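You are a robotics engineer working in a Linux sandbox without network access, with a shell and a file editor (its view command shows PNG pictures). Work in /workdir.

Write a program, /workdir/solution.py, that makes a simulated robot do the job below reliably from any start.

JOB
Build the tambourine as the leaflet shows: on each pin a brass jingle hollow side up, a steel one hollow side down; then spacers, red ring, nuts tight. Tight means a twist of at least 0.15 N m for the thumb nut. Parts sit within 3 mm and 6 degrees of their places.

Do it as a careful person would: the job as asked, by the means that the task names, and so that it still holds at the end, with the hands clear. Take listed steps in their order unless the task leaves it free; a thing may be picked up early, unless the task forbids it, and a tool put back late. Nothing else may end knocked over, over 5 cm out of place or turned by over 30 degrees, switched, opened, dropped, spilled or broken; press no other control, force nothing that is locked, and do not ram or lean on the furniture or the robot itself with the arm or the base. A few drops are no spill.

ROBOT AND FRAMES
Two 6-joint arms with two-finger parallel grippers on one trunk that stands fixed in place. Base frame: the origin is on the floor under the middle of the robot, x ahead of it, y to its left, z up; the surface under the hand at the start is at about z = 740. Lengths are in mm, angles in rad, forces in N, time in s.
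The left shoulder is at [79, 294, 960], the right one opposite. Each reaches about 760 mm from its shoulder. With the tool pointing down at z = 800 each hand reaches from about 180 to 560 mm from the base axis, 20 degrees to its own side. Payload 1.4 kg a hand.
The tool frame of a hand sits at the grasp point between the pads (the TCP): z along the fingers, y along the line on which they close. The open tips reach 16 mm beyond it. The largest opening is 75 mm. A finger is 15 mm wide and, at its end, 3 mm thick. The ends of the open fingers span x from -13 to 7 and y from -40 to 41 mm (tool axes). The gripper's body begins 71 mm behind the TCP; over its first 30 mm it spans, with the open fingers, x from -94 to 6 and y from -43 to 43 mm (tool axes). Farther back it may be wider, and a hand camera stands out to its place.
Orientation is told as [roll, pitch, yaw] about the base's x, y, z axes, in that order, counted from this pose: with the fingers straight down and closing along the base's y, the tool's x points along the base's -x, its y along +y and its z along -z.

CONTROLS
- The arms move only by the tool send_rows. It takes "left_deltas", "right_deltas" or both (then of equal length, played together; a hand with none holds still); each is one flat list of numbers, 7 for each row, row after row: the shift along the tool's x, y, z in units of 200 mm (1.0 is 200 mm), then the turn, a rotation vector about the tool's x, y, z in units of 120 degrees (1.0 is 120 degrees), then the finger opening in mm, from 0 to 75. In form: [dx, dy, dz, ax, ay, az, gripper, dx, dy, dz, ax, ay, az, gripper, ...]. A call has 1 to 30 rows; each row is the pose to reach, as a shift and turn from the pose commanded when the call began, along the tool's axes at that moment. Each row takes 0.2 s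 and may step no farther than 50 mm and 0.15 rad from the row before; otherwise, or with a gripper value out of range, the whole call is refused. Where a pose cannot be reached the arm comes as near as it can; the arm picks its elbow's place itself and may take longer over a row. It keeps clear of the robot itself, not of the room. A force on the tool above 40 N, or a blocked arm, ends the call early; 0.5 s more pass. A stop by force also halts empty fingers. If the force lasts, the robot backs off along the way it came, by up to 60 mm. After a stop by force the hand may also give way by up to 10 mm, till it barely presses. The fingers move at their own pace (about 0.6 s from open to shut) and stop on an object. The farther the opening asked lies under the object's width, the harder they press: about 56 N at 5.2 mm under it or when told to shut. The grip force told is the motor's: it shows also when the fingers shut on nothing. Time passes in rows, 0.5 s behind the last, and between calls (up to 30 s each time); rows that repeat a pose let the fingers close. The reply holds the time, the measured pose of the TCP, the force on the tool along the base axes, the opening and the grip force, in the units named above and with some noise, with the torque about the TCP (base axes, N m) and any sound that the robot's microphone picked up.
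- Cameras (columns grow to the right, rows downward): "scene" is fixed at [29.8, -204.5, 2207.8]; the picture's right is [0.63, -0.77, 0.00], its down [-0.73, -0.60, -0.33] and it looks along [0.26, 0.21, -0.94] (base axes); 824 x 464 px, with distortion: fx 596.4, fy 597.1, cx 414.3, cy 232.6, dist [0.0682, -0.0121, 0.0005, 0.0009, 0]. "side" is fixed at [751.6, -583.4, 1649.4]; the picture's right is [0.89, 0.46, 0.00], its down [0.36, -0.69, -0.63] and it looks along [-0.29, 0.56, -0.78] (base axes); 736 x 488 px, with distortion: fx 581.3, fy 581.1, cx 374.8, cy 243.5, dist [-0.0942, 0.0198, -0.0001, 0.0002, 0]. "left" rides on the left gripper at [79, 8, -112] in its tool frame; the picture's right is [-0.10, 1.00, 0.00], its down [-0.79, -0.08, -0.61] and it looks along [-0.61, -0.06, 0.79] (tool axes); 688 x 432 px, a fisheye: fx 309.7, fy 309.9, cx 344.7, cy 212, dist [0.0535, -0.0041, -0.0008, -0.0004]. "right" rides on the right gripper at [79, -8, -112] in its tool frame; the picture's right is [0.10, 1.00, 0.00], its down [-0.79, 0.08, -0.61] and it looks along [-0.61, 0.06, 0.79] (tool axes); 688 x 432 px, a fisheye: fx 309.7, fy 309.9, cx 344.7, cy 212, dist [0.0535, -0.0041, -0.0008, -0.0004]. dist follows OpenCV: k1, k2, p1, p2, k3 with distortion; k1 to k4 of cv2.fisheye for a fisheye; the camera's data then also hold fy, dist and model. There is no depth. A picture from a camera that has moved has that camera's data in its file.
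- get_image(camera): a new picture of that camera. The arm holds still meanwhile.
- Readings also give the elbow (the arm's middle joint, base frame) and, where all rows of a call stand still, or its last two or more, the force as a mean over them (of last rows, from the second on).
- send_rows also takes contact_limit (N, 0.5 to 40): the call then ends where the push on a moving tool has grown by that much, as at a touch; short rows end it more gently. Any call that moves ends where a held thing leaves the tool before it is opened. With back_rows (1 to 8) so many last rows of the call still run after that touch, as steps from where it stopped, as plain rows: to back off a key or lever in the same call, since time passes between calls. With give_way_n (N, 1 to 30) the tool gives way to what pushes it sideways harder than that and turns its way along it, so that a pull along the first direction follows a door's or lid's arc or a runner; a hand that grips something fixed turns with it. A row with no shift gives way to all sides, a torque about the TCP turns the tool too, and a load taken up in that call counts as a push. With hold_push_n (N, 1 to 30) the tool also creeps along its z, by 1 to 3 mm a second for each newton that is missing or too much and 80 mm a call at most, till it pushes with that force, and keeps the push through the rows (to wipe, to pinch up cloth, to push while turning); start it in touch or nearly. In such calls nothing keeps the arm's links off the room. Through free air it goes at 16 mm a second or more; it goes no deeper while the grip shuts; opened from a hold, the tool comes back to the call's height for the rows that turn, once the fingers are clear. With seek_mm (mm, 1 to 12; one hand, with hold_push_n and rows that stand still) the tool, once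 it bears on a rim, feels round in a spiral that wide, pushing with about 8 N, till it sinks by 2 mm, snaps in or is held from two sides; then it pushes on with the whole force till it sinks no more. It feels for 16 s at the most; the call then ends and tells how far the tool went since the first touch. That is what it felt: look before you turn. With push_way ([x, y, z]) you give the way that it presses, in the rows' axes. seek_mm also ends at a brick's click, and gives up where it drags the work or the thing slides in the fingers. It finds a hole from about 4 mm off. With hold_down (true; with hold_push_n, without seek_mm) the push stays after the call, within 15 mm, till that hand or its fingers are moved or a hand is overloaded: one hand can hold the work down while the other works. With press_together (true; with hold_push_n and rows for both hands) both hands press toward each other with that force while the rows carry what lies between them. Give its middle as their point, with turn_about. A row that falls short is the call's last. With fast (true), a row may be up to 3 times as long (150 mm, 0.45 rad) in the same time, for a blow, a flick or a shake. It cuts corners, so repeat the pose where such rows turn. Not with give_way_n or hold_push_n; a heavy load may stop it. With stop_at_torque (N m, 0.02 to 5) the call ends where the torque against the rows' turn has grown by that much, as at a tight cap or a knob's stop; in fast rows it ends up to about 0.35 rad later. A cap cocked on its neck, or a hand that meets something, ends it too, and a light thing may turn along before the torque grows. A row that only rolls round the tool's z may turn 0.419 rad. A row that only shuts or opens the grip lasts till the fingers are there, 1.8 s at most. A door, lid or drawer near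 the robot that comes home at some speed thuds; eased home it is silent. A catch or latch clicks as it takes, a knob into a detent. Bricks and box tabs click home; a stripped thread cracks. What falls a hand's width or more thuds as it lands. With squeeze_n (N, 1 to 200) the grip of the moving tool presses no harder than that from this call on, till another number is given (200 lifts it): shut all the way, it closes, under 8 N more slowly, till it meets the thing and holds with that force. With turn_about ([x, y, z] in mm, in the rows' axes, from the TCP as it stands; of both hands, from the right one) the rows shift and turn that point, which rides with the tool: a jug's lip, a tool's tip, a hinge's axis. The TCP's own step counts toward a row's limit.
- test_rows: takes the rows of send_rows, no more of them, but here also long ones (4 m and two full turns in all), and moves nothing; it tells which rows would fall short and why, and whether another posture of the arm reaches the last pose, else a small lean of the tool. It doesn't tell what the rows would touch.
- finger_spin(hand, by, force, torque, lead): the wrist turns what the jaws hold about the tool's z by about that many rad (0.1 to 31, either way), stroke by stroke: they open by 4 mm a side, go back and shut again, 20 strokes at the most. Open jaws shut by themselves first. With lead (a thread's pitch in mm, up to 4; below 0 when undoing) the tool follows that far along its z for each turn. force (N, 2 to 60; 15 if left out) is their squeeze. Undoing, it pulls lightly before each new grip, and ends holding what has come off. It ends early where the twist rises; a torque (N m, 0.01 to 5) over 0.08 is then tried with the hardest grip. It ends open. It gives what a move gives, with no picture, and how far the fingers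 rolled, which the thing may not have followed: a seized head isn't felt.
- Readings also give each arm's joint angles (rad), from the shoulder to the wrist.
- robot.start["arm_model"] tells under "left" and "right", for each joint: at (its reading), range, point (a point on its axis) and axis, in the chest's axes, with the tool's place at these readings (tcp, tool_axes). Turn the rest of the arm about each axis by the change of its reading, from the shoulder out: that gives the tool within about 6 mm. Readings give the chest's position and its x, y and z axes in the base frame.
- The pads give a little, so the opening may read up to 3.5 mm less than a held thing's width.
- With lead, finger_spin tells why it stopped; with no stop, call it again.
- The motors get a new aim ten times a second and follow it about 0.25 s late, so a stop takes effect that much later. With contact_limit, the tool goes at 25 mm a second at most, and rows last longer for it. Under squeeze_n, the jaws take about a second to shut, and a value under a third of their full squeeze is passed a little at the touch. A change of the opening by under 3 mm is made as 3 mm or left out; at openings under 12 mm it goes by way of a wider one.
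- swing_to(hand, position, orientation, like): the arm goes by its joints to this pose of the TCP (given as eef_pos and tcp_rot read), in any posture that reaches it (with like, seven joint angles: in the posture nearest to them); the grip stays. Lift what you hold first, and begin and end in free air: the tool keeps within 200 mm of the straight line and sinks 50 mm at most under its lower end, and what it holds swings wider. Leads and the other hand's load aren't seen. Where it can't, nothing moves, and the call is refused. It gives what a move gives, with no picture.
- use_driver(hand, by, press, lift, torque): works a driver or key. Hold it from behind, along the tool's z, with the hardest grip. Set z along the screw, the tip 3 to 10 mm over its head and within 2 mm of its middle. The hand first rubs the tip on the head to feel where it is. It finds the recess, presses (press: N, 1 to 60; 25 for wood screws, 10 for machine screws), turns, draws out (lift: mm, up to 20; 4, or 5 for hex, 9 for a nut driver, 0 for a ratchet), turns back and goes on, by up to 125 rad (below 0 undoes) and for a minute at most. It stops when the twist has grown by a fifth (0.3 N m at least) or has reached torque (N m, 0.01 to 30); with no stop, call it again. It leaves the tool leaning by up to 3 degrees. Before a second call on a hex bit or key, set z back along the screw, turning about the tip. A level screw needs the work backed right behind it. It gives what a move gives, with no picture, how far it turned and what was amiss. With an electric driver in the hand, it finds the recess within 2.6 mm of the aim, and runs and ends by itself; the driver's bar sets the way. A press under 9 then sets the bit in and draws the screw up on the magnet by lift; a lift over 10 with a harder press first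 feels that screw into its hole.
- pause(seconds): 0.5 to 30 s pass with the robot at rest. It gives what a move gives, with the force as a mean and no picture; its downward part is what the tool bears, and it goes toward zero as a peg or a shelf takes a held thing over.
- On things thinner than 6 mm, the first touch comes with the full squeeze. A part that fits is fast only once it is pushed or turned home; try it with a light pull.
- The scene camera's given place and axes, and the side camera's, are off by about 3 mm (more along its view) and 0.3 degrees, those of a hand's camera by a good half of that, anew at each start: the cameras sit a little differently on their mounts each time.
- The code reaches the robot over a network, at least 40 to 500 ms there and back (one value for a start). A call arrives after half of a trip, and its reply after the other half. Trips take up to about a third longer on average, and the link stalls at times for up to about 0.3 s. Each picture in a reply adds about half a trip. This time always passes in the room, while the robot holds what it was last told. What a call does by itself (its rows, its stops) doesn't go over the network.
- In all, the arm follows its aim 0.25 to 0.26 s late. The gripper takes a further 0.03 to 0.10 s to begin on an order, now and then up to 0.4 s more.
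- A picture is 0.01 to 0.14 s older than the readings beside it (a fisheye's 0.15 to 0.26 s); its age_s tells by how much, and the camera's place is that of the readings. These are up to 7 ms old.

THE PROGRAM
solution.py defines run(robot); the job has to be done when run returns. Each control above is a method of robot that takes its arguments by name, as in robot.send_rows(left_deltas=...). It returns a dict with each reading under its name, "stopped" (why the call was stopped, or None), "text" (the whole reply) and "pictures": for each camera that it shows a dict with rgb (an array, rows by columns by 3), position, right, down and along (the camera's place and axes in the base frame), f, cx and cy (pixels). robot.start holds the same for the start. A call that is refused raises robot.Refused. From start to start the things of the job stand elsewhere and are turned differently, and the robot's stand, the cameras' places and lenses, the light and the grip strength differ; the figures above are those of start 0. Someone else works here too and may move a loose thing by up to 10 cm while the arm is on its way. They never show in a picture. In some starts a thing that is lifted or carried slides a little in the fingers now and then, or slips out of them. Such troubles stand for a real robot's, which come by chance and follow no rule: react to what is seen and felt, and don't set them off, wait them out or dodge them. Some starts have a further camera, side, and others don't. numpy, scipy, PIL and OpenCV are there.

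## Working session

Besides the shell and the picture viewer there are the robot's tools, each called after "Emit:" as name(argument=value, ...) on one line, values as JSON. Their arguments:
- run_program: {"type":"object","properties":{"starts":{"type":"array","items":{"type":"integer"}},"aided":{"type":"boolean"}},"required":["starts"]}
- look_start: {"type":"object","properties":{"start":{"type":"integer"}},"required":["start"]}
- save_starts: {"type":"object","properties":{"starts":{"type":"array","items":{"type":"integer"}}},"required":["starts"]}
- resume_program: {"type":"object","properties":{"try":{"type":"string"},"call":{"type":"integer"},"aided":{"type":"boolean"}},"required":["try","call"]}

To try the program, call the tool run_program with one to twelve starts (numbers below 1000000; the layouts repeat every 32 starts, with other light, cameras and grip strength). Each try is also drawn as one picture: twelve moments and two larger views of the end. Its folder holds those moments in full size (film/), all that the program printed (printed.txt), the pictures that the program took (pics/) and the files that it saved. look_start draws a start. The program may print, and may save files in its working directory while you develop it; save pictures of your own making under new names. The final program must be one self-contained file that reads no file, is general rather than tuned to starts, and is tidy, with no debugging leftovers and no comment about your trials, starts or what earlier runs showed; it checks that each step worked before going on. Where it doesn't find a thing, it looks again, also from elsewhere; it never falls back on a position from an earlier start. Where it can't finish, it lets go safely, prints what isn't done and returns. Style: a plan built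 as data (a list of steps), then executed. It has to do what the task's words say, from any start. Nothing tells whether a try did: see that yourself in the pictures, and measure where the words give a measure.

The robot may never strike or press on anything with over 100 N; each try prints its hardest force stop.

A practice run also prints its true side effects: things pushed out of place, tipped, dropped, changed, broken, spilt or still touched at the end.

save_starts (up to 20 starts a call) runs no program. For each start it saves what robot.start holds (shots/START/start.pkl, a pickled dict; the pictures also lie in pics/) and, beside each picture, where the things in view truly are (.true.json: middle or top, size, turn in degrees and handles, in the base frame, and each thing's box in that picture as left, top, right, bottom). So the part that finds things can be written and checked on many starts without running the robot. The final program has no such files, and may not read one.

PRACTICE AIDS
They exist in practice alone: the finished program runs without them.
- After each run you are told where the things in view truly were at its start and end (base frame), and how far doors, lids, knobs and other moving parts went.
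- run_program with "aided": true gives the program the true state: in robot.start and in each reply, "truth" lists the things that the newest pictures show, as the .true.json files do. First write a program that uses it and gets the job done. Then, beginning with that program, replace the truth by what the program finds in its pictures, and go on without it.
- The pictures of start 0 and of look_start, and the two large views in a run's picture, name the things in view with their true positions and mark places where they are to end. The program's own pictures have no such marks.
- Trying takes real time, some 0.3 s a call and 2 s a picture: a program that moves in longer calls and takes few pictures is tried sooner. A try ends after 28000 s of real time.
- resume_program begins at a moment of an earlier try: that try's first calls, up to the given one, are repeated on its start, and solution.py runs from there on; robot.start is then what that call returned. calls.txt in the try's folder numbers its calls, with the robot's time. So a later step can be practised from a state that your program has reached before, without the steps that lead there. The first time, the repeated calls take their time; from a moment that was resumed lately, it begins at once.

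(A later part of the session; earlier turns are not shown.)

View /tmp/a.png

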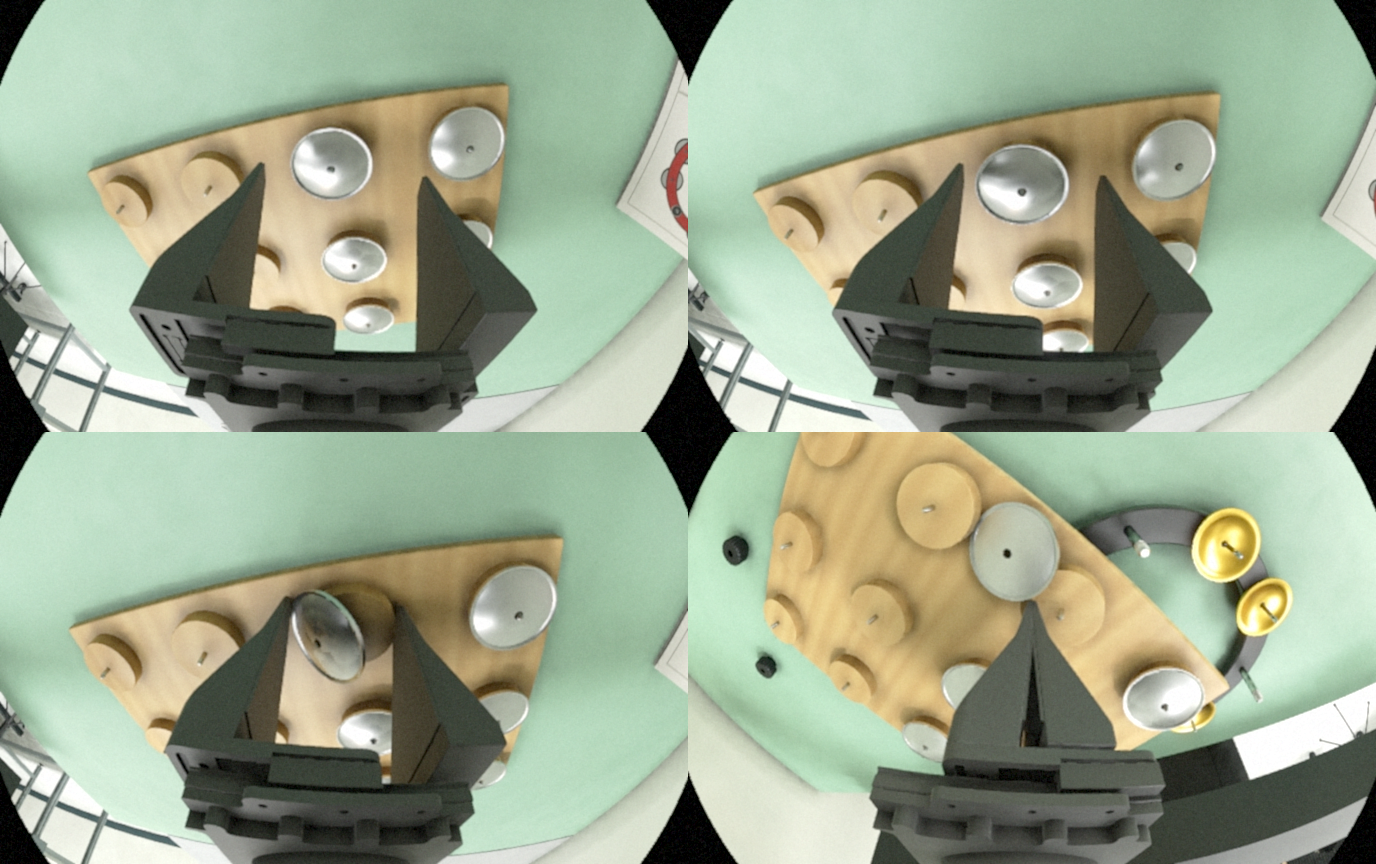

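```bash
cd /workdir && sed -n 266,312p src/60_job.py; cat src/15_parts.py; cat src/90_plan.py
```

```text
            self.forget(kind, place)
            if seen.share > 0.45:
                self.loose[kind].append(at_height(seen.t, TABLE))
                return moved(lying, seen.t), R
            self.mirages[kind].append(place)
            self.note(view, place, 130.0, [kind])
            near = [known for known in self.loose[kind] if gap(known, place) < (24 if "jingle" in kind else 130)]
            if not near:
                break
            lying = standing(kind, min(near, key=lambda known: gap(known, place)))
        raise Trouble(f"the {kind} is not where it was seen")

    def blanked(self, view):
        """The picture without the tambourine, which would be taken for a part of the spacer or nut beside it."""
        view.cover_ring(self.ring, RED_TOP if self.capped else BLACK_HEIGHT)
        for index, kinds in enumerate(self.fitted):
            for part in (PARTS[kind] for kind in kinds):
                view.cover_disc(Pose(self.ring.post(index, part.seat)), part.radius, -part.half, part.half + 2)
        return view

    def look_for(self, arm, lying):
        view = arm.look()
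        return self.blanked(view) if stray_block(lying) else view

    def straddle(self, arm, lying, R):
        """Bring the open fingers down on both sides of a part, a little short of their depth. Gives how it lies."""
        misses = []
        for slack in (2.0, 2.3, 2.6, 2.9, 3.2, 3.5):
            goal = arm.within_reach(hand_at(lying, R) - 0.7 * sum(misses) / (len(misses) + 1), R)
            above = arm.pose(arm.arc(arm.reach(goal, R), 4))
            arm.approach(*above, grip=jaws_for(lying.kind))
            misses.append(arm.pose()[0] - above[0])
            if norm(misses[-1]) > 30:
                break
            seen = see_lying(self.look_for(arm, lying), lying, 4.0, 0.3 if lying.grounded else 0.6)
            if seen.share < 0.35:
                self.mirages[lying.kind].append(lying.pose.t)
                raise Trouble(f"the {lying.kind} does not show between the fingers")
            lying = lying._replace(pose=Pose(seen.t, lying.pose.R if lying.grounded else tilted(seen.R[:, 2])))
            goal = arm.within_reach(hand_at(lying, R), R)
            landing = arm.pose(arm.arc(arm.q, goal[2] - arm.pose()[0][2]))[0]
            say("  around", landing - goal)  # DEV
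            if gap(landing, goal) < 1.2 * slack:
                return lying
        raise Trouble(f"the fingers do not come to rest round the {lying.kind}")

    def touch_down(self, arm, lying):


# ------------------------------------------------------------------------------- the parts (in mm)

TABLE = 740.0
WORKTOP = np.array([[165.0, -720.0], [850.0, 800.0]])  # the corners between which parts are looked for
MIDDLE = np.array([500.0, 50.0, TABLE])
BOARD, BOSS, PEG = 9.0, 18.0, 25.0  # heights of the board on which the jingles are kept, its bosses and pegs
CROSSING = 832.0  # height at which a hand passes over everything
NEAREST_WALL = 630.0  # the wall on the left is at least so far off
RING_OUT, RING_IN, BOLT_CIRCLE = 98.0, 76.0, 87.0
BLACK_HEIGHT, RED_HEIGHT = 12.0, 10.0
BLACK_BEVEL, RED_BEVEL = 1.5, 2.3
STUD_RADIUS, STUD_TOP = 3.0, 47.0
PIN_RADIUS, PIN_TOP = 1.5, 34.7
POST_STEP = 2 * np.pi / 9
STUDS, PINS = (0, 3, 6), (1, 2, 4, 5, 7, 8)
RED_SEAT, RED_TOP = 28.0, 38.0  # heights of the red ring's two faces in the tambourine
JINGLE_HEIGHT = 5.0

# A round part's origin is the middle of the wall that the fingers hold. Its wall is twice `half` high and
# the lower mouth of its hole lies `mouth` above the origin. The origin lies `stored` above the board or mat
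# where the part is kept, `fallen` above the bare mat, and `seat` above the table in the tambourine. `tip` is
# the height of the post that it goes on; with its mouth `sink` lower than that, it is on the post.
Part = namedtuple("Part", "radius half mouth stored fallen seat tip sink")
PARTS = {
    "brass jingle": Part(22.5, 0.9, -4.4, 13.1, 4.1, 16.2, PIN_TOP, 4.5),
    "steel jingle": Part(22.5, 0.9, 3.1, 9.9, 0.9, 18.2, PIN_TOP, 3.5),
    "spacer": Part(8.0, 8.0, -8.0, 8.0, 8.0, 20.0, STUD_TOP, 4.5),
    "nut": Part(11.6, 5.0, -9.5, 9.5, 9.5, 47.5, STUD_TOP, 1.9),
}
NUT = PARTS["nut"]
NUT_STARTED = STUD_TOP - NUT.mouth - 3.3  # height of a nut that rests on the start of its thread
NUT_PROPPED = 0.82, 11.6  # tilt and height of a nut that rests on the rims of both its head and its hub
# Height above the origin at which a part's hole shows, and the hole's radius.
EYES = {"brass jingle": (-3.7, 2.4), "steel jingle": (4.0, 2.4), "spacer": (7.8, 3.5), "nut": (5.6, 3.3)}
# The cylinders (radius, lowest and highest z) that make up a spacer and a nut.
BODIES = {"spacer": [(7.8, -7.8, 7.8)], "nut": [(11.4, -4.8, 4.8), (7.0, -9.5, 0.0)]}


# ----------------------------------------------------------------------------------------- the plan

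class Job(Nutwork):
    """All the steps of the job, and the way back to a known state after one has gone wrong."""

    @property
    def mishaps(self):
        """What ends an attempt at a step: a failed check, a refused call, or a picture that nothing fits."""
        return Trouble, self.robot.Refused, ValueError, IndexError, ArithmeticError, cv2.error

    def stand_back(self):
        """Free the hands from what they do not carry, and lift them."""
        for arm in self.arms:
            if arm.held and arm.opening < 4:
                arm.held = None
            if arm.pose()[0][2] < CROSSING - 25:
                if not arm.held and arm.grip < 1:
                    self.let_go(arm, 20)
                else:
                    arm.rise(30, 8)

    def empty_hands(self):
        """Put what the hands hold back on the mat."""
        for arm in self.arms:
            if arm.held and arm.held[0] in PARTS:
                self.put_down(arm, [self.ring.t])
            elif arm.held:
                self.lay_ring(self.lifted_from)

    def recover(self):
        """Take stock after a step has gone wrong. A hand that still holds its part first tries again with it."""
        for arm in self.arms:
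            if arm.goal and gap(arm.goal[0], arm.pose()[0]) < 40 and arm.goal[0][2] < CROSSING:
                arm.shunned.append(arm.goal)
        lowest = min((arm.pose()[0] for arm in self.arms), key=lambda place: place[2])
        self.lost_at = lowest if lowest[2] < 910 else self.lost_at
        self.stand_back()
        go_on, self.second_try = self.second_try and not self.ring_lost, False
        if go_on and any(arm.held for arm in self.arms):
            return
        self.empty_hands()
        self.overview()
        if self.ring and self.ring_lost:
            seen = self.loose["red ring" if self.capped else "pin ring"]
            place = min(seen, key=lambda place: gap(place, self.ring.t), default=self.ring.t)
            self.ring, self.ring_lost = self.locate(self.left, "pin ring", place), False

    def release_all(self):
        """Lower what a hand still holds till something bears it, and let it go."""
        for arm in self.arms:
            if arm.held:
                with contextlib.suppress(Trouble):
                    arm.dip(PAD, TABLE + 25, step=3)
                self.let_go(arm, 20)

    def give_up(self):
        """Leave things safe: nothing held, and the hands out of the way."""
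        for action in (self.stand_back, self.empty_hands, self.release_all, self.stand_back, self.finish):
            with contextlib.suppress(*self.mishaps):
                action()

    def finish(self):
        for arm in self.arms:
            self.park(arm)


Step = namedtuple("Step", "what action arguments")
ATTEMPTS = 8
PLAN = [
    Step("find the pin ring", Job.learn_ring, ()),
    Step("move the pin ring within reach of both hands", Job.bring_ring_home, ()),
    *(Step(f"calibrate the {side} arm on the pin ring", Job.learn_arm, (side,)) for side in ("left", "right")),
    *(Step(f"put a {kind} on pin {index}", Job.slip_on, (kind, index))
      for kind in ("brass jingle", "steel jingle") for index in PINS),
    *(Step(f"put a spacer on stud {index}", Job.slip_on, ("spacer", index)) for index in STUDS),
    Step("put the red ring on", Job.cap, ()),
    Step("seat the red ring on the spacers", Job.seat_cap, ()),
    *(Step(f"screw a nut tight on stud {index}", Job.fasten, (index,)) for index in STUDS),
    *(Step(f"try the nut on stud {index} again", Job.fasten, (index,)) for index in STUDS),
    Step("draw the hands back", Job.finish, ()),
]


def perform(job, step):
    """Carry out a step, taking stock and trying again where it goes wrong; tells whether it worked."""
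    for attempt in range(ATTEMPTS):
        say("STEP", step.what, attempt, "call", CALLS[0])  # DEV
        try:
            if attempt:
                job.recover()
            step.action(job, *step.arguments)
            return True
        except job.mishaps as trouble:
            print(f"{step.what}: {trouble}")
            say("TROUBLE", trouble, "" if isinstance(trouble, Trouble) else traceback.format_exc())  # DEV
    return False


def run(robot):
    job = Job(robot)
    for number, step in enumerate(PLAN):
        if not perform(job, step):
            job.give_up()
            print("not done:", "; ".join(step.what for step in PLAN[number:]))
            return
    print("the tambourine is built")
```

```bash
cd /workdir && cat src/40_arm.py
```

```text
# -------------------------------------------------------------------------------------------- arms

SHOULDER, WRIST, FINE = np.array([0, 1, 0, 0, 0, 0]), np.array([0, 0, 0, 0, 1, 1]), [1, 4, 5]
TRUNK = np.array([142, 426, 860])  # the corner of the beam that carries the shoulders
# A landmark's name, the joints' readings, the camera's place and axes as they were reckoned, and the pose seen.
Sighting = namedtuple("Sighting", "name q p R pose")


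class Arm:
    """One arm. Poses are true ones: the joints' readings are put right by what the camera has shown."""

    FRICTION = np.array([0.009, 0.022, 0.013, 0.012, 0.013, 0.011])
    FLEX = np.array([0, 0.9, 1.8, 10.5, 8, 0]) / 1000
    ZERO_SPREAD = np.array([0.008, 0.008, 0.008, 0.07, 0.07, 0.07])
    RUN_UP = np.array([0.020, 0.050, 0.040, 0.040, 0.030, 0.030])
    STIFFNESS = np.array([80, 80, 80, 10, 10, 10]) * 1000.0  # N mm for each radian short of the aim

    def __init__(self, robot, side):
        start = robot.start
        self.robot, self.side = robot, side
        self.chain = Chain(start["arm_model"][side], np.array(start["chest position"]))
        self.shoulder = self.chain.points[0]
        self.zero, self.flex, self.offset = -self.FLEX * self.chain.load(self.chain.rest), self.FLEX, np.zeros(3)
        self.take(start)
        self.aim, self.grip, self.adrift = self.q.copy(), 75.0, True
        view, (p, R) = View(start["pictures"][side]), self.chain.pose(self.q)
        self.told_mount = self.mount = R.T @ (view.p - p), R.T @ view.R
        self.lags, self.sightings, self.wall = [], [], NEAREST_WALL
        self.held, self.midlines = None, []  # what the hand holds, and how far aside its camera has shown such parts
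        self.rises = []  # how much higher its camera has shown parts than the fingertips' touch suggested
        self.goal, self.shunned = None, []  # the last pose that it went for, and those at which it had no luck
        self.lens = view
        view.p, view.R = self.mount
        for body in gripper_bodies(45):
            view.cover(body, 5)

    def take(self, reply):
        """Note a reply's readings. The tool's place is read more finely than the joints, and refines them."""
        q = np.array(reply[self.side + "_joint angles"])[Chain.USED]
        p, _, rates = self.chain.jacobian(q)
        rates = rates[:3]
        self.q = q + rates.T @ np.linalg.solve(rates @ rates.T + 1e3 * np.eye(3), reply[self.side + "_eef_pos"] - p)
        self.opening, self.torque = reply[self.side + "_opening"], np.array(reply[self.side + "_torque"])
        self.force = np.array(reply[self.side + "_force"])  # DEV
        CLOCK[0] = reply["clock"]  # DEV
        return reply

    def true(self, q):
        """The joints' true angles at these readings: their zeros are off, and they bend under the arm's weight."""
        return q + self.zero + self.flex * self.chain.load(q)

    def pose(self, q=None):
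        p, R = self.chain.pose(self.true(self.q if q is None else q))
        return p + self.offset, R

    def skeleton(self, q):
        """The tool's true position and axes, and the joints' true places."""
        p, R, joints, _ = self.chain.frames(self.true(q))
        return p + self.offset, R, joints + self.offset

    def rates(self, q, local=np.zeros(3)):
        """How far a point of the tool moves for each radian of each joint."""
        return self.chain.jacobian(self.true(q), local)[2][:3]

    def point(self, local, q=None):
        p, R = self.pose(q)
        return p + local @ R.T

    def arc(self, q, by, local=np.zeros(3)):
        """Joint angles at which the shoulder alone has raised a point of the tool by so much."""
        return q + SHOULDER * by / self.rates(q, local)[2, 1]

    def facing(self, heading):
        """An easy posture with the arm pointing this way and the fingers down."""
        more = wrap(heading - bearing(self.chain.points[3] - self.shoulder)) * self.chain.axes[0, 2]
        return np.array([self.chain.rest[0] + more, 0.4, 1.65, 1.09, np.pi / 2, 0])

    def joints_for(self, p, R, near=None, margin=0.03):
        """Readings at which the tool truly has this pose, or None if it is out of reach."""
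        near = self.facing(bearing(p - self.shoulder)) if near is None else near
        true, miss = self.chain.solve(p - self.offset, R, self.true(near), -0.2)
        q = 2 * true - self.true(true)
        q += true - self.true(q)
        inside = (q > self.chain.range[:, 0] + margin).all() and (q < self.chain.range[:, 1] - margin).all()
        return q if miss < 0.5 and inside else None

    def at_ease(self, p, R, margin, outward=22.0):
        """Readings for a pose from which the hand can also go straight up and a little outward, or None."""
        q = self.joints_for(p, R, margin=margin)
        beyond = p + 25 * UP + outward * ray(bearing(p - self.shoulder))
        return q if q is not None and self.joints_for(beyond, R, q) is not None else None

    def upright_reach(self, z):
        """How far from the shoulder the hand is at ease standing upright at this height."""
        return next((far for far in range(460, 400, -5) if self.at_ease(
            at_height(self.shoulder + far * ray(0), z), attitude(0, 0), 0.07, 6) is not None), 400)

    def within_reach(self, p, R):
        """This place of the tool, drawn in a little if the arm cannot stretch so far."""
        outward = ray(bearing(p - self.shoulder))
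        short = next((short for short in range(16) if self.joints_for(p + (3 - short) * outward, R) is not None), 0)
        return p - short * outward

    def lag(self, q, way):
        """How far each joint stays behind its aim after turning this way; with no way, its sag."""
        sides = []
        for sign in (1, -1):
            total, weight = 0.03 * sign * self.FRICTION, np.full(6, 0.03)
            for age, (where, ways, lag) in enumerate(self.lags[::-1]):
                share = (ways == sign) * 0.95 ** age * (np.exp(-norm(where[1:5] - q[1:5]) / 0.12) + 0.02)
                total, weight = total + share * lag, weight + share
            sides.append(total / weight)
        return np.where(way > 0, sides[0], np.where(way < 0, sides[1], (sides[0] + sides[1]) / 2))

    def pressing(self, q, force):
        """The aim at which the hand, held up at these angles, presses down with this force."""
        return q - force * self.rates(q)[2] / self.STIFFNESS

    def play(self, aims, grip=None, press=0.0, **options):
        """Send joint aims as rows, split where the steps are too long. press: the force that they allow for."""
        self.grip = self.grip if grip is None else float(np.clip(grip, 0, 75))
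        low, high = self.chain.range.T
        rows, last = [], self.aim
        for aim in np.clip(aims, low + 0.003, high - 0.003):
            (p0, R0), (p1, R1) = self.chain.pose(last), self.chain.pose(aim)
            length = max(norm(p1 - p0) / 46, norm(turn_of(R0.T @ R1)) / 0.143)
            parts = int(length / (2.8 if "fast" in options else 1)) + 1
            rows += [last + (aim - last) * k / parts for k in range(1, parts + 1)]
            last = aim
        while rows:
            count = len(rows) if len(rows) <= 30 else min(30, len(rows) - 16)
            (p0, R0), deltas = self.chain.pose(self.aim), []
            for aim in rows[:count]:
                p, R = self.chain.pose(aim)
                deltas += [*(R0.T @ (p - p0) / 200), *(turn_of(R0.T @ R) / np.radians(120)), self.grip]
            reply = self.take(self.robot.send_rows(**{self.side + "_deltas": [float(d) for d in deltas]}, **options))
            self.aim, rows = aim, rows[count:]
            if reply["stopped"] or "out of reach" in reply["text"]:
                self.aim, self.adrift = self.pressing(self.q, 0 if reply["stopped"] else press), True
                say("ADRIFT", self.side, reply["stopped"], repr(reply["text"][-300:]))  # DEV
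                if "left the tool" in (reply["stopped"] or ""):
                    self.held = None
                if reply["stopped"] and "torque grew" not in reply["stopped"]:
                    raise Trouble(f"the {self.side} hand stopped: {reply['stopped']}")
                break
        return reply

    def anchor(self):
        """In free air, make the commanded pose known again after a call that left it unknown."""
        if self.adrift:
            self.aim = self.q.copy()
            p, R = self.chain.pose(self.aim)
            with contextlib.suppress(self.robot.Refused):
                self.take(self.robot.swing_to(
                    hand=self.side, position=p.tolist(), like=np.insert(self.aim, 2, 0).tolist(),
                    orientation=Rotation.from_matrix(R @ FINGERS_DOWN).as_euler("xyz").tolist()))
                self.adrift = False

    def follow(self, path, grip=None, settle=4, press=0.0, **options):
        """Run along joint waypoints, leading each joint by its friction and by what it takes to press down (N).

        After `settle` more rows the leads are eased off.
        """
        path = np.array([self.q, *path])
        steps, goal = np.diff(path, axis=0), path[-1]
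        forth, back, sag = (self.lag(goal, np.full(6, way)) for way in (1, -1, 0))
        way, aims = np.zeros(6), []
        for index, step in enumerate(steps):
            ahead = path[min(index + 3, len(steps))] - path[index]
            way = np.where((np.abs(ahead) > 0.002) & (ahead * step > 0), np.sign(step), way)
            aims.append(self.pressing(path[index + 1], press) + np.where(way > 0, forth, np.where(way < 0, back, sag)))
        self.way, self.lead = way, aims[-1]
        return self.play(aims + ([aims[-1]] * settle + [goal + sag] if settle else []), grip, press, **options)

    def line(self, p, R, step, start=None):
        """Joint waypoints along the straight line to a pose."""
        q = self.q if start is None else start
        p0, R0 = self.pose(q)
        swing = turn_of(R0.T @ R)
        count = int(max(norm(p - p0) / step, norm(swing) / 0.12)) + 1
        path = []
        for k in range(1, count + 1):
            q = self.joints_for(p0 + (p - p0) * k / count, R0 @ turn(swing * k / count), q, 0)
            if q is None:
                raise Trouble(f"the {self.side} hand cannot reach {np.round(p)}")
            path.append(q)
        return path

    def upward(self, q, by, step=35.0):
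        """Joint waypoints straight up; where the arm is at its stretch, the shoulder alone lifts the hand."""
        count, path = int(by / step) + 1, []
        for _ in range(count):
            p, R = self.pose(q)
            straight = self.joints_for(p + by / count * UP, R, q)
            if straight is None or norm(straight - q) > 0.4:
                straight = self.arc(q, by / count)
            q = straight
            path.append(q)
        return path

    def move(self, p, R, step=35.0, **options):
        """Go straight to a pose."""
        return self.follow(self.line(p, R, step), **options)

    def rise(self, by, step=35.0, **options):
        return self.follow(self.upward(self.q, by, step), **{"settle": 0, **options})

    def circle(self, centre, by, shift, step=0.13):
        """Joint waypoints that turn the hand clockwise about an upright axis while that shifts, as far as they can."""
        (p, R), count, path = self.pose(), int(abs(by) / step) + 1, [self.q]
        for k in range(1, count + 1):
            swing = turn(-by * k / count * UP)
            q = self.joints_for(centre + swing @ (p - centre) + shift * k / count, swing @ R, path[-1], 0.05)
            if q is None:
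                break
            path.append(q)
        return path[1:]

    def route(self, goal):
        """Joint waypoints that rise clear of the parts, cross over and come down on the goal."""
        if self.adrift:
            if self.pose()[0][2] < CROSSING - 30:
                self.rise(CROSSING - 20 - self.pose()[0][2])
            self.anchor()
        (p0, R0), (p1, R1) = self.pose(), self.pose(goal)
        if gap(p0, p1) < 30 and norm(turn_of(R0.T @ R1)) < 0.3 and p0[2] > p1[2] - 10:
            return [self.q + (goal - self.q) * k / 2 for k in (1, 2)]
        up = self.upward(self.q, CROSSING - p0[2], 40) if p0[2] < CROSSING - 10 else [self.q]
        down = self.upward(goal, CROSSING - p1[2], 30)[::-1] if p1[2] < CROSSING - 10 else []
        start, end = up[-1], (down + [goal])[0]
        count = int(max(norm(p1 - p0) / 40, np.abs(end - start).max() / 0.125)) + 1
        across = [start + (end - start) * k / count for k in range(1, count)]
        heights = np.linspace(self.pose(start)[0][2], self.pose(end)[0][2], count + 1)[1:]
        across = [self.arc(q, z - self.pose(q)[0][2]) for q, z in zip(across, heights)]
        return up + across + down + [goal]

    def reach(self, p, R):
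        self.goal, goal = (p, R), self.joints_for(p, R)
        if goal is None:
            raise Trouble(f"the {self.side} hand cannot reach {np.round(p)}")
        return goal

    def travel(self, p, R, **options):
        """Go to a pose over the top of everything."""
        return self.follow(self.route(self.reach(p, R)), **options)

    def approach(self, p, R, drop=25.0, learn=True, **options):
        """Come down on a pose slowly, every joint after a run-up of its own, so that its lag is known."""
        goal = self.reach(p, R)
        rates = self.rates(goal)
        back = self.upward(goal, drop)[-1] - goal
        signs = np.where(np.abs(back) > self.RUN_UP / 2, np.sign(back), 0)
        ways = [np.where(signs, signs, way) for way in itertools.product((1, -1), repeat=6)]
        back = min((way * np.clip(np.abs(back), self.RUN_UP, 1.5 * self.RUN_UP) for way in ways),
                   key=lambda back: norm(rates @ back - drop * UP))
        reply = self.follow(self.route(goal + back) + [goal + back * k / 7 for k in range(7, -1, -1)], **options)
        say("  approach", self.side, (self.q - goal) * 1000, self.pose()[0] - p)  # DEV
        miss, practised = self.pose()[0] - p, len(self.lags) > 3
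        if practised and not self.adrift and p[2] < CROSSING - 20 and (miss[2] > 9 or norm(miss[:2]) > 14):
            raise Trouble(f"the {self.side} hand is held up on its way to {np.round(p)}")
        if learn and not self.adrift and (not practised or (miss[2] < 6 and np.abs(self.q - goal).max() < 0.06)):
            self.lags = self.lags[-40:] + [(goal, self.way, self.lead - self.q)]
        return reply

    def swing_onto(self, local, target, joints=FINE):
        """Joint angles that bring points of the tool nearest to their targets by these joints alone."""
        q, points = self.q.copy(), np.atleast_2d(local)
        weight = np.tile([1, 1, 0.3], len(points))
        for _ in range(4):
            rates = np.vstack([self.rates(q, point)[:, joints] for point in points])
            q[joints] += np.linalg.lstsq(rates * weight[:, None], (target - self.point(local, q)).ravel() * weight,
                                         rcond=None)[0]
        return q

    def shift(self, change, rows=1, hold=4, relax=True):
        """Turn some joints by so much and leave the others at rest in the middle of their friction."""
        rest = self.q + self.lag(self.q, 0 * change)
        rest = np.clip(self.aim, rest - 0.4 * self.FRICTION, rest + 0.4 * self.FRICTION)
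        led = np.where(change, self.q + self.lag(self.q, np.sign(change)), rest)
        aims = [led + change * k / rows for k in range(1, rows + 1)] + [led + change] * hold
        return self.play(aims + [np.where(change, self.q + change + self.lag(self.q, 0 * change), rest)] * relax)

    def line_up(self, local, target):
        """Turn the wrist till the shoulder's arc leads points of the tool through their targets."""
        for slack in (0.3, 0.45, 0.6, 0.8):
            change = (self.swing_onto(local, target) - self.q) * WRIST
            rates = np.array([self.rates(self.q, point) for point in np.atleast_2d(local)])
            misses = rates @ change
            if norm(misses - rates[..., 1] * misses[:, 2].mean() / rates[:, 2, 1].mean(), axis=1).max() < slack:
                break
            change *= np.abs(change) * norm(rates, axis=1).max(0) > 0.2
            before = self.q  # DEV
            self.shift(change)
            say("      nudge", change[4:] * 1000, (self.q - before) * 1000)  # DEV

    def dip(self, local, height, relax=False, step=6.0):
        """Bring a point of the tool to this height by the shoulder alone; what stops it is pressed lightly."""
        by = height - self.point(local)[2]
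        return self.shift(self.arc(self.q, by, local) - self.q, int(abs(by) / step) + 1, 2, relax)

    def set_grip(self, opening, rows=5, **options):
        return self.play([self.aim] * rows, opening, **options)

    def look(self):
        """A picture from the hand, with the camera's true place and the gripper blanked out."""
        reply = self.robot.get_image(camera=self.side)
        view = View(reply["pictures"][self.side])
        view.truth, view.told = reply.get("truth"), (view.p, view.R)  # DEV
        view.q = self.q
        view.tool = p, R = self.pose()
        view.p, view.R = p + R @ self.mount[0], R @ self.mount[1]
        for body in gripper_bodies(self.opening):
            view.cover(body @ R.T + p, 5)
        return view

    def would_see(self, points, p, R):
        """Which of the points the camera shows past the gripper with the tool at this pose."""
        return sample(self.lens.free, self.lens.pixels((points - p) @ R)[None])[0] > 0.5

    def crowding(self, q, opening, obstacles):
        """How deep (mm) the hand would come into the room's bounds or into upright cylinders (x, y, radius, top)."""
        p, R, joints = self.skeleton(q)
        half, wide = opening / 2, max(opening / 2 + 25, 45)
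        side = [(7, half, 17), (-5, half + 3, 17), (7, half + 7, 0), (-20, half + 7, 0), (7, half + 14, -25),
                (-41, half + 14, -25), (8, wide, -63), (-94, wide, -63), (93, 22, -103)]
        body = np.vstack([side, np.multiply(side, [1, -1, 1])]) @ R.T + p
        points = np.vstack([body, joints[5], p + R @ self.mount[0], joints[3] + [45, 45, 0], joints[4] + [35, 35, 0]])
        x, y, z = points.T
        from_trunk = norm(np.clip(np.abs(points[:20]) - TRUNK, 0, None), axis=1)
        depth = [TABLE + 5 - z[[8, 17]], TABLE - 2 - z, 2 * (np.r_[([30] * 8 + [18]) * 2, 88, 56] - from_trunk),
                 2 * (y - self.wall + 18), 0.2 * (x - 725 - 0.5 * (z - TABLE))]
        for ox, oy, radius, top in obstacles:
            depth.append(np.minimum(radius + 7 - np.hypot(x - ox, y - oy), top + 5 - z))
        return sum(max(0.0, part.max()) for part in depth)

    def fouling(self, q, points, obstacles):
        """How deep (mm) these points of the tool would come into upright cylinders; a close reckoning."""
        x, y, z = self.point(points, q).T
        return max((np.minimum(radius - np.hypot(x - ox, y - oy), top - z).max() + 3
                    for ox, oy, radius, top in obstacles), default=0.0)

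    def shuns(self, p, R):
        """A cost for poses like those at which the hand has had no luck."""
        return sum(15 * max(0.0, 1 - norm(turn_of(R.T @ axes)) / 0.7)
                   for place, axes in self.shunned if gap(p, place) < 50)

    def calibrate(self, landmarks):
        """Fit the arm's zeros, bending and place and the camera's mount to the sightings of flat-lying rings.

        landmarks maps a name to (Pose, spread of its place in mm). However far the wrist's zeros are off, the
        fingertips are read about right in an easy posture. Gives the refined poses and each sighting's misfit.
        """
        names = [name for name in landmarks if any(name == sighting.name for sighting in self.sightings)]
        slack = np.diag([0.0015, 0.0015, 0.004, 0.8, 0.8, 0.4]) ** 2
        whiten = [np.linalg.cholesky(np.linalg.inv(np.linalg.inv(pose.weight + 1e-4 * np.eye(6)) + slack)).T
                  for *_, pose in self.sightings]
        easy = self.facing(-0.2 * np.sign(self.shoulder[1]))
        easy_load, *loads = (self.chain.load(q) for q in [easy] + [sighting.q for sighting in self.sightings])
        spread = np.r_[self.ZERO_SPREAD, 0.35 * self.FLEX, [1.6] * 3, [0.003] * 3, 5, 5, 4,
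                       np.ravel([[landmarks[name][1]] * 2 + [0.1] for name in names])]

        def unpack(x):
            v = x * spread
            flex = self.FLEX + v[6:12]
            zero = v[:6] - 0.5 * flex * easy_load
            offset = v[18:21] + self.chain.pose(easy)[0] - self.chain.pose(easy + zero + flex * easy_load)[0]
            mount = self.told_mount[0] + v[12:15], turn(v[15:18]) @ self.told_mount[1]
            places = {n: Pose(landmarks[n][0].t + [*m[:2], 0], turn(m[2] * UP) @ landmarks[n][0].R)
                      for n, m in zip(names, v[21:].reshape(-1, 3))}
            return zero, flex, offset, mount, places

        def misses(x):
            zero, flex, offset, mount, places = unpack(x)
            out = []
            for (name, q, eye, axes, pose), white, load in zip(self.sightings, whiten, loads):
                p, R = self.chain.pose(q + zero + flex * load)
                into = axes @ (R @ mount[1]).T
                t = eye + into @ (places[name].t - p - offset - R @ mount[0])
                out.append(white @ np.r_[turn_of(into @ places[name].R @ pose.R.T), t - pose.t])
            return np.reshape(out, (-1, 6))

        x, weights = np.zeros(len(spread)), 1.0
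        for _ in range(2):
            x = least_squares(lambda x: np.r_[x, (weights * misses(x)).ravel()], x, max_nfev=6).x
            weights = (1 + (misses(x) / 2.5) ** 2) ** -0.5
        self.zero, self.flex, self.offset, self.mount, places = unpack(x)
        return places, norm(misses(x), axis=1)
```

```bash
cd /workdir; cat dev/xc.py dev/xr.py dev/y8.py build.sh final.sh; cat dev/lib.py
```

```text
import pickle,traceback,copy,os
LOG=open('log.txt','w'); CLOCK=[0]; CALLS=[0]; CAP=[3400]; RECORDS=[]
def say(*a): print(f'{CLOCK[0]:.0f}',*a,file=LOG,flush=True)
np.set_printoptions(precision=1,suppress=True,linewidth=200)
def plain(x): return dict(t=x.t,R=x.R) if isinstance(x,Pose) else x
def record(**k):
    RECORDS.append({a:plain(b) for a,b in k.items()}); pickle.dump(RECORDS,open('records.pkl','wb'))
def truth_of(v,name,near):
    c=[t for t in (v.truth or []) if t['name']==name]
    return min(c,key=lambda t:gap(t['centre'],near)) if c else None
class Counting:
    def __init__(s,r): s.r=r; s.start=r.start; s.Refused=r.Refused
    def __getattr__(s,n):
        f=getattr(s.r,n)
        def g(*a,**k):
            CALLS[0]+=1
            if CLOCK[0]>CAP[0]: say('CAPPED'); raise TimeoutError()
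            return f(*a,**k)
        return g
def freeze(x):
    if isinstance(x,Counting): return ('ROBOT',)
    if isinstance(x,(Pose,View,Chain,Arm,Bench)):
        d=dict(x.__dict__)
        if isinstance(x,View):
            d.pop('colours',None); d.pop('slopes',None) 
            if d['image'].ndim==3:
                d['image']=cv2.imencode('.jpg',d['image'].astype(np.uint8))[1].tobytes(); d['free']=cv2.imencode('.png',d['free'].astype(np.uint8))[1].tobytes(); d['matness']=cv2.imencode('.jpg',np.clip(d['matness']*30+170,0,255).astype(np.uint8))[1].tobytes()
        return ('OBJ',type(x).__name__,freeze(d))
    if isinstance(x,Counter): return ('CNT',dict(x))
    if isinstance(x,Lying): return ('LYI',[freeze(v) for v in x])
    if isinstance(x,dict): return {k:freeze(v) for k,v in x.items() if k!='arms'}
    if isinstance(x,list): return [freeze(v) for v in x]
    if isinstance(x,Sighting): return ('SIG',[freeze(v) for v in x])
    if isinstance(x,tuple): return ('TUP',[freeze(v) for v in x])
    return x
def thaw(x,robot):
    if isinstance(x,tuple):
        if x[0]=='ROBOT': return robot
        if x[0]=='SIG': return Sighting(*(thaw(v,robot) for v in x[1]))
        if x[0]=='CNT': return Counter(x[1])
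        if x[0]=='LYI': return Lying(*(thaw(v,robot) for v in x[1]))
        if x[0]=='TUP': return tuple(thaw(v,robot) for v in x[1])
        o=object.__new__(globals()[x[1]]); o.__dict__.update(thaw(x[2],robot))
        if x[1]=='View':
            if isinstance(o.image,bytes):
                o.image,o.free,o.matness=(cv2.imdecode(np.frombuffer(b,np.uint8),-1) for b in(o.image,o.free,o.matness)); o.matness=(o.matness-170.)/30
            for k in('image','free','matness'): setattr(o,k,getattr(o,k).astype(np.float32))
        return o
    if isinstance(x,dict): return {k:thaw(v,robot) for k,v in x.items()}
    if isinstance(x,list): return [thaw(v,robot) for v in x]
    return x
def save(J,name):
    pickle.dump((CALLS[0],freeze(J)),open(f'state_{name}.pkl','wb')); say('SAVED',name,'call',CALLS[0])
def load(robot,path):
    CALLS[0],f=pickle.load(open(path,'rb')); return upgrade(thaw(f,robot))
def attempt(f,*a,n=3):
    for k in range(n):
        say('STEP',f.__name__,a,k,'call',CALLS[0])
        try: return f(*a) or True
        except Trouble as e: say('TROUBLE',e)
def upgrade(J):
    for k,v in dict(ring_lost=False,tight=set(),mirages={k:[] for k in LOOKS},astray=Counter(),lost_at=MIDDLE,bosses=[],second_try=False,lifted_from=None).items(): J.__dict__.setdefault(k,v)
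    J.arms=(J.left,J.right)
    if ('left','nut') not in getattr(J,'depth_errors',{}): J.depth_errors={(a.side,k):[0.0] for a in J.arms for k in PARTS}
    for a in J.arms:
        for k,v in dict(wall=NEAREST_WALL,midlines=[],rises=[],shunned=[],goal=None).items(): a.__dict__.setdefault(k,v)
    return J
def run(robot):
    robot=Counting(robot); first=0
    s=open('/workdir/dev/from.txt').read().split()
    if s:
        J=load(robot,f'/workdir/runs/{s[0]}/state_{s[1]}.pkl'); first=int(s[2]) if len(s)>2 else int(s[1])
    else: J=Job(robot)
    last=int(s[3]) if len(s)>3 else 99
    for n,step in enumerate(PLAN):
        if n<first or n>last: continue
        if n==4: save(J,'home')
        if n>0: save(J,n)
        if not perform(J,step):
            J.give_up(); say('GAVE UP',n); return
    say('DONE')
def run(robot):
    robot=Counting(robot); J=Job(robot); CAP[0]=1300
    seed=int(abs(robot.start['left_eef_pos'][0])*10); rng=np.random.default_rng(seed)
    which=open('/workdir/dev/from.txt').read().split()
    done={(k,i) for k in ('spacer','nut') for i in STUDS if k not in which}
    thread=Job.thread
    def dropping(self,arm,index):
        kind=arm.held[0]
        if (kind,index) in done: return thread(self,arm,index)
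        done.add((kind,index)); mouth,tip,_=self.hover(arm,index)
        p,R=arm.pose(); off=rng.uniform(6,16)*ray(rng.uniform(0,7))
        arm.move(p+tip-arm.point(mouth)+off+rng.uniform(4,20)*UP,R); say('DROP',kind,index,off)
        arm.set_grip(arm.opening+10); arm.held=None; arm.grip=arm.opening
        raise Trouble('test drop')
    Job.thread=dropping
    if 'both' in which: done={(k,i) for k in ('spacer','nut') for i in STUDS if (k=='nut')==(seed%2==0)}
    steps=PLAN[:3]+PLAN[16:19]
    if ('nut',0) not in done: steps+=PLAN[19:21]+[Step(f'start {i}',Job.start_nut,(i,)) for i in STUDS]
    for n,step in enumerate(steps):
        save(J,n)
        if not perform(J,step):
            J.give_up(); say('GAVE UP',n); return
    J.finish(); say('DONE')
#!/bin/sh
cd /workdir; cat src/*.py "$@" > solution.py; python -m py_compile solution.py
#!/bin/sh
cd /workdir; cat src/*.py | grep -v '# DEV$' > solution.py; python -m py_compile solution.py
import glob,pickle,sys,json
_g=globals()
for f in sorted(glob.glob('/workdir/src/*.py')): exec(compile(open(f).read(),f,'exec'),_g)
np.set_printoptions(precision=2,suppress=True,linewidth=200)
def loadpic(path):
    d=json.load(open(path.replace('.png','.json'))); d['rgb']=cv2.imread(path)[...,::-1].copy(); return d
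def nominal_mount(side):
    y=1 if side=='left' else -1
    al=np.array([-0.6095,-0.0592*y,0.7906]); ri=np.array([-0.0975*y,0.9952,0]); al/=norm(al); ri-=al*(ri@al); ri/=norm(ri)
    return np.array([79.3,8.*y,-112]),np.array([ri,np.cross(al,ri),al]).T
def gam(im): return (255*(np.clip(im,0,255)/255.)**0.7).astype(np.uint8)
def overlay(v,outline,test,f,sc=2,box=None,reach=2):
    pts,al,ou,w=outline((v.p-f.t)@f.R); px,n,found,seen=find_edges(v,f.place(pts),al@f.R.T,ou@f.R.T,reach,test); u=v.pixels(f.place(pts))
    im=cv2.resize(gam(v.image[...,::-1]),None,fx=sc,fy=sc,interpolation=cv2.INTER_CUBIC); im=np.ascontiguousarray(im)
    for a,b,nn,g,s,ww in zip(u,px,n,found,seen,w):
        if not (g or s): continue
        q=tuple(np.round((a+.5)*sc-.5).astype(int).tolist()); m=(b-a)@nn
        cv2.circle(im,q,1,((0,255,255) if ww>.5 else (255,255,0)) if g else (0,0,255),-1)
        if g: cv2.line(im,q,tuple(np.round((a+.5)*sc-.5+nn*m*15).astype(int).tolist()),(255,0,255),1)
    return im
def rough_ring(v,near,reach):
    m,fr,P=plan_view(v,np.clip(1-np.abs(v.matness)/0.6,0,1)*2-.4,near,748,120+reach,2.)
    g=radii(120,2.); K=((g>76)&(g<98))*1.; K-=((g>55)&(g<120)&(K==0))*.3
    S=cv2.filter2D(m*fr,-1,K)[60:-60,60:-60]; return P[60:-60,60:-60][np.unravel_index(S.argmax(),S.shape)]
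def dot(im,v,P,sc,col=(0,0,255),r=2):
    for u in np.atleast_2d(v.pixels(np.array(P))): cv2.circle(im,tuple(np.round((u+.5)*sc-.5).astype(int).tolist()),r,col,-1)
def handview(path,op):
    side='left' if 'left' in path else 'right'; v=View(loadpic(path)); mp,mR=nominal_mount(side); R=v.R@mR.T; p=v.p-R@mp; v.tool=p,R
    for b in gripper_bodies(op): v.cover(b@R.T+p,5)
    return v

def picpath(run,call):
    calls=[int(l.split()[0]) for l in open(f'/workdir/runs/{run}/calls.txt') if 'get_image' in l]
    pics=sorted((f for f in glob.glob(f'/workdir/runs/{run}/pics/*.png') if int(f.split('/')[-1].split('_')[0])>0),key=lambda f:int(f.split('/')[-1].split('_')[0]))
    return pics[len(pics)-len(calls)+calls.index(call)]
```

```bash
cd /workdir && ls runs/050_start117 runs/049_start100 | head -60; grep -n -B9 -A4 "touch" runs/049_start100/log.txt | sed -n 1,48p | cut -c1-170
```

```text
runs/049_start100:
calls.txt
film
film.png
log.txt
pics
printed.txt
records.pkl
solution.py
state_1.pkl
state_10.pkl
state_11.pkl
state_12.pkl
state_13.pkl
state_14.pkl
state_15.pkl
state_16.pkl
state_17.pkl
state_18.pkl
state_19.pkl
state_2.pkl
state_20.pkl
state_21.pkl
state_22.pkl
state_23.pkl
state_24.pkl
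state_25.pkl
state_26.pkl
state_27.pkl
state_3.pkl
state_4.pkl
state_5.pkl
state_6.pkl
state_7.pkl
state_8.pkl
state_9.pkl
state_home.pkl

runs/050_start117:
calls.txt
film
film.png
pics
printed.txt
solution.py
16-39 SAVED 1 call 14
17-39 STEP move the pin ring within reach of both hands 0 call 14
18-43 home [344. 100. 740.] 74.61007962098026
19-48    lying 0.95 75 [-0.1  0.7  1.4]
20-48    lying 0.95 75 [-1.5  1.7  1.4]
21-48   fetch left spacer [368.  63.] lean 0.0 0.95 75 [0.1 0.4 0.7] None
22-52   approach left [ 0.5  3.1  1.5  0.6 -0.6  1.3] [-1.2  0.4 -1.5]
23-52    lying 0.86 68 [-1.  -1.3 -0.1]
24-52   around [0.4 1.3 0. ]
25:57   touch -2.4 [-0.8  0.6  0.9]
26-57    lying 0.95 39 [1.6 1.  0.9]
27-60   closed 14.3 [-4.2 -0.1  7.4]
28-61   put spacer [304. -60. 740.] lean -0.01 0 depth 8.6 heading -0.60
29-68   approach left [ 0.4  0.8 -3.1  1.5 -1.9 -3.1] [ 0.  -0.7  0.3]
--
83-219 SAVED home call 74
84-219 SAVED 4 call 74
85-219 STEP put a brass jingle on pin 1 0 call 74
86-228    lying 0.85 100 [-0.7  3.3  0.9]
87-228    lying 0.85 100 [-0.4 -0.5  0.9]
88-228   fetch right brass jingle [ 339. -332.] lean 0.54 0.85 100 [-0.1  3.3  0.5] None
89-232   approach right [-3.2  7.4  2.7 -0.8 -4.7 -2.2] [-2.4  0.1 -2.4]
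90-232    lying 0.89 105 [-1.2 -0.1  0.7]
91-232   around [-0.4  0.1  0. ]
92:237   touch -1.6 [-3.5  0.1  6.2]
93-237    lying 0.9 72 [-0.7 -0.3  1.2]
94-240   closed 45.1 [-2.4  0.2  5.6]
95-250   approach right [ 1.  -5.5  2.4  0.8 -0.2 -0.1] [-0.5  0.3  2.2]
96-250     held 1.4 66 [-2.3 -0.   5.6] [ 1.1 -1.6]
--
104-264   seated brass jingle 1 0.86 102 [-1.4 -0.7  1.3] brass 0.96 None
105-264 SAVED 5 call 95
106-264 STEP put a brass jingle on pin 2 0 call 95
107-274    lying 0.62 73 [-4.4  1.8  1. ]
108-274    lying 0.69 82 [-2.4 -0.7  1.5]
109-274   fetch right brass jingle [ 345. -253.] lean 0.48 0.69 82 [-4.6  2.   0.8] None
110-278   approach right [2.  2.7 4.2 0.8 1.4 3.1] [-2.6  0.  -1.6]
111-278    lying 0.86 102 [ 0.1 -0.2  0.5]
112-278   around [-2.1  0.3  0. ]
113:284   touch -1.8 [-3.3 -0.2  7.9]
114-284    lying 0.96 76 [-0.1 -0.1  1.4]
115-287   closed 44.4 [-4.9 -0.4  6.4]
116-295   approach right [ 1.6 -5.7  3.2  0.2  2.   0.7] [-0.6  0.2  2. ]
117-295     held 1.4 65 [-4.6 -0.   6.6] [ 0.4 -2.5]
--
124-308   seated brass jingle 2 0.87 103 [-0.4 -0.9  1.1] brass 0.95 None
125-308 SAVED 6 call 114
126-308 STEP put a brass jingle on pin 4 0 call 114
```

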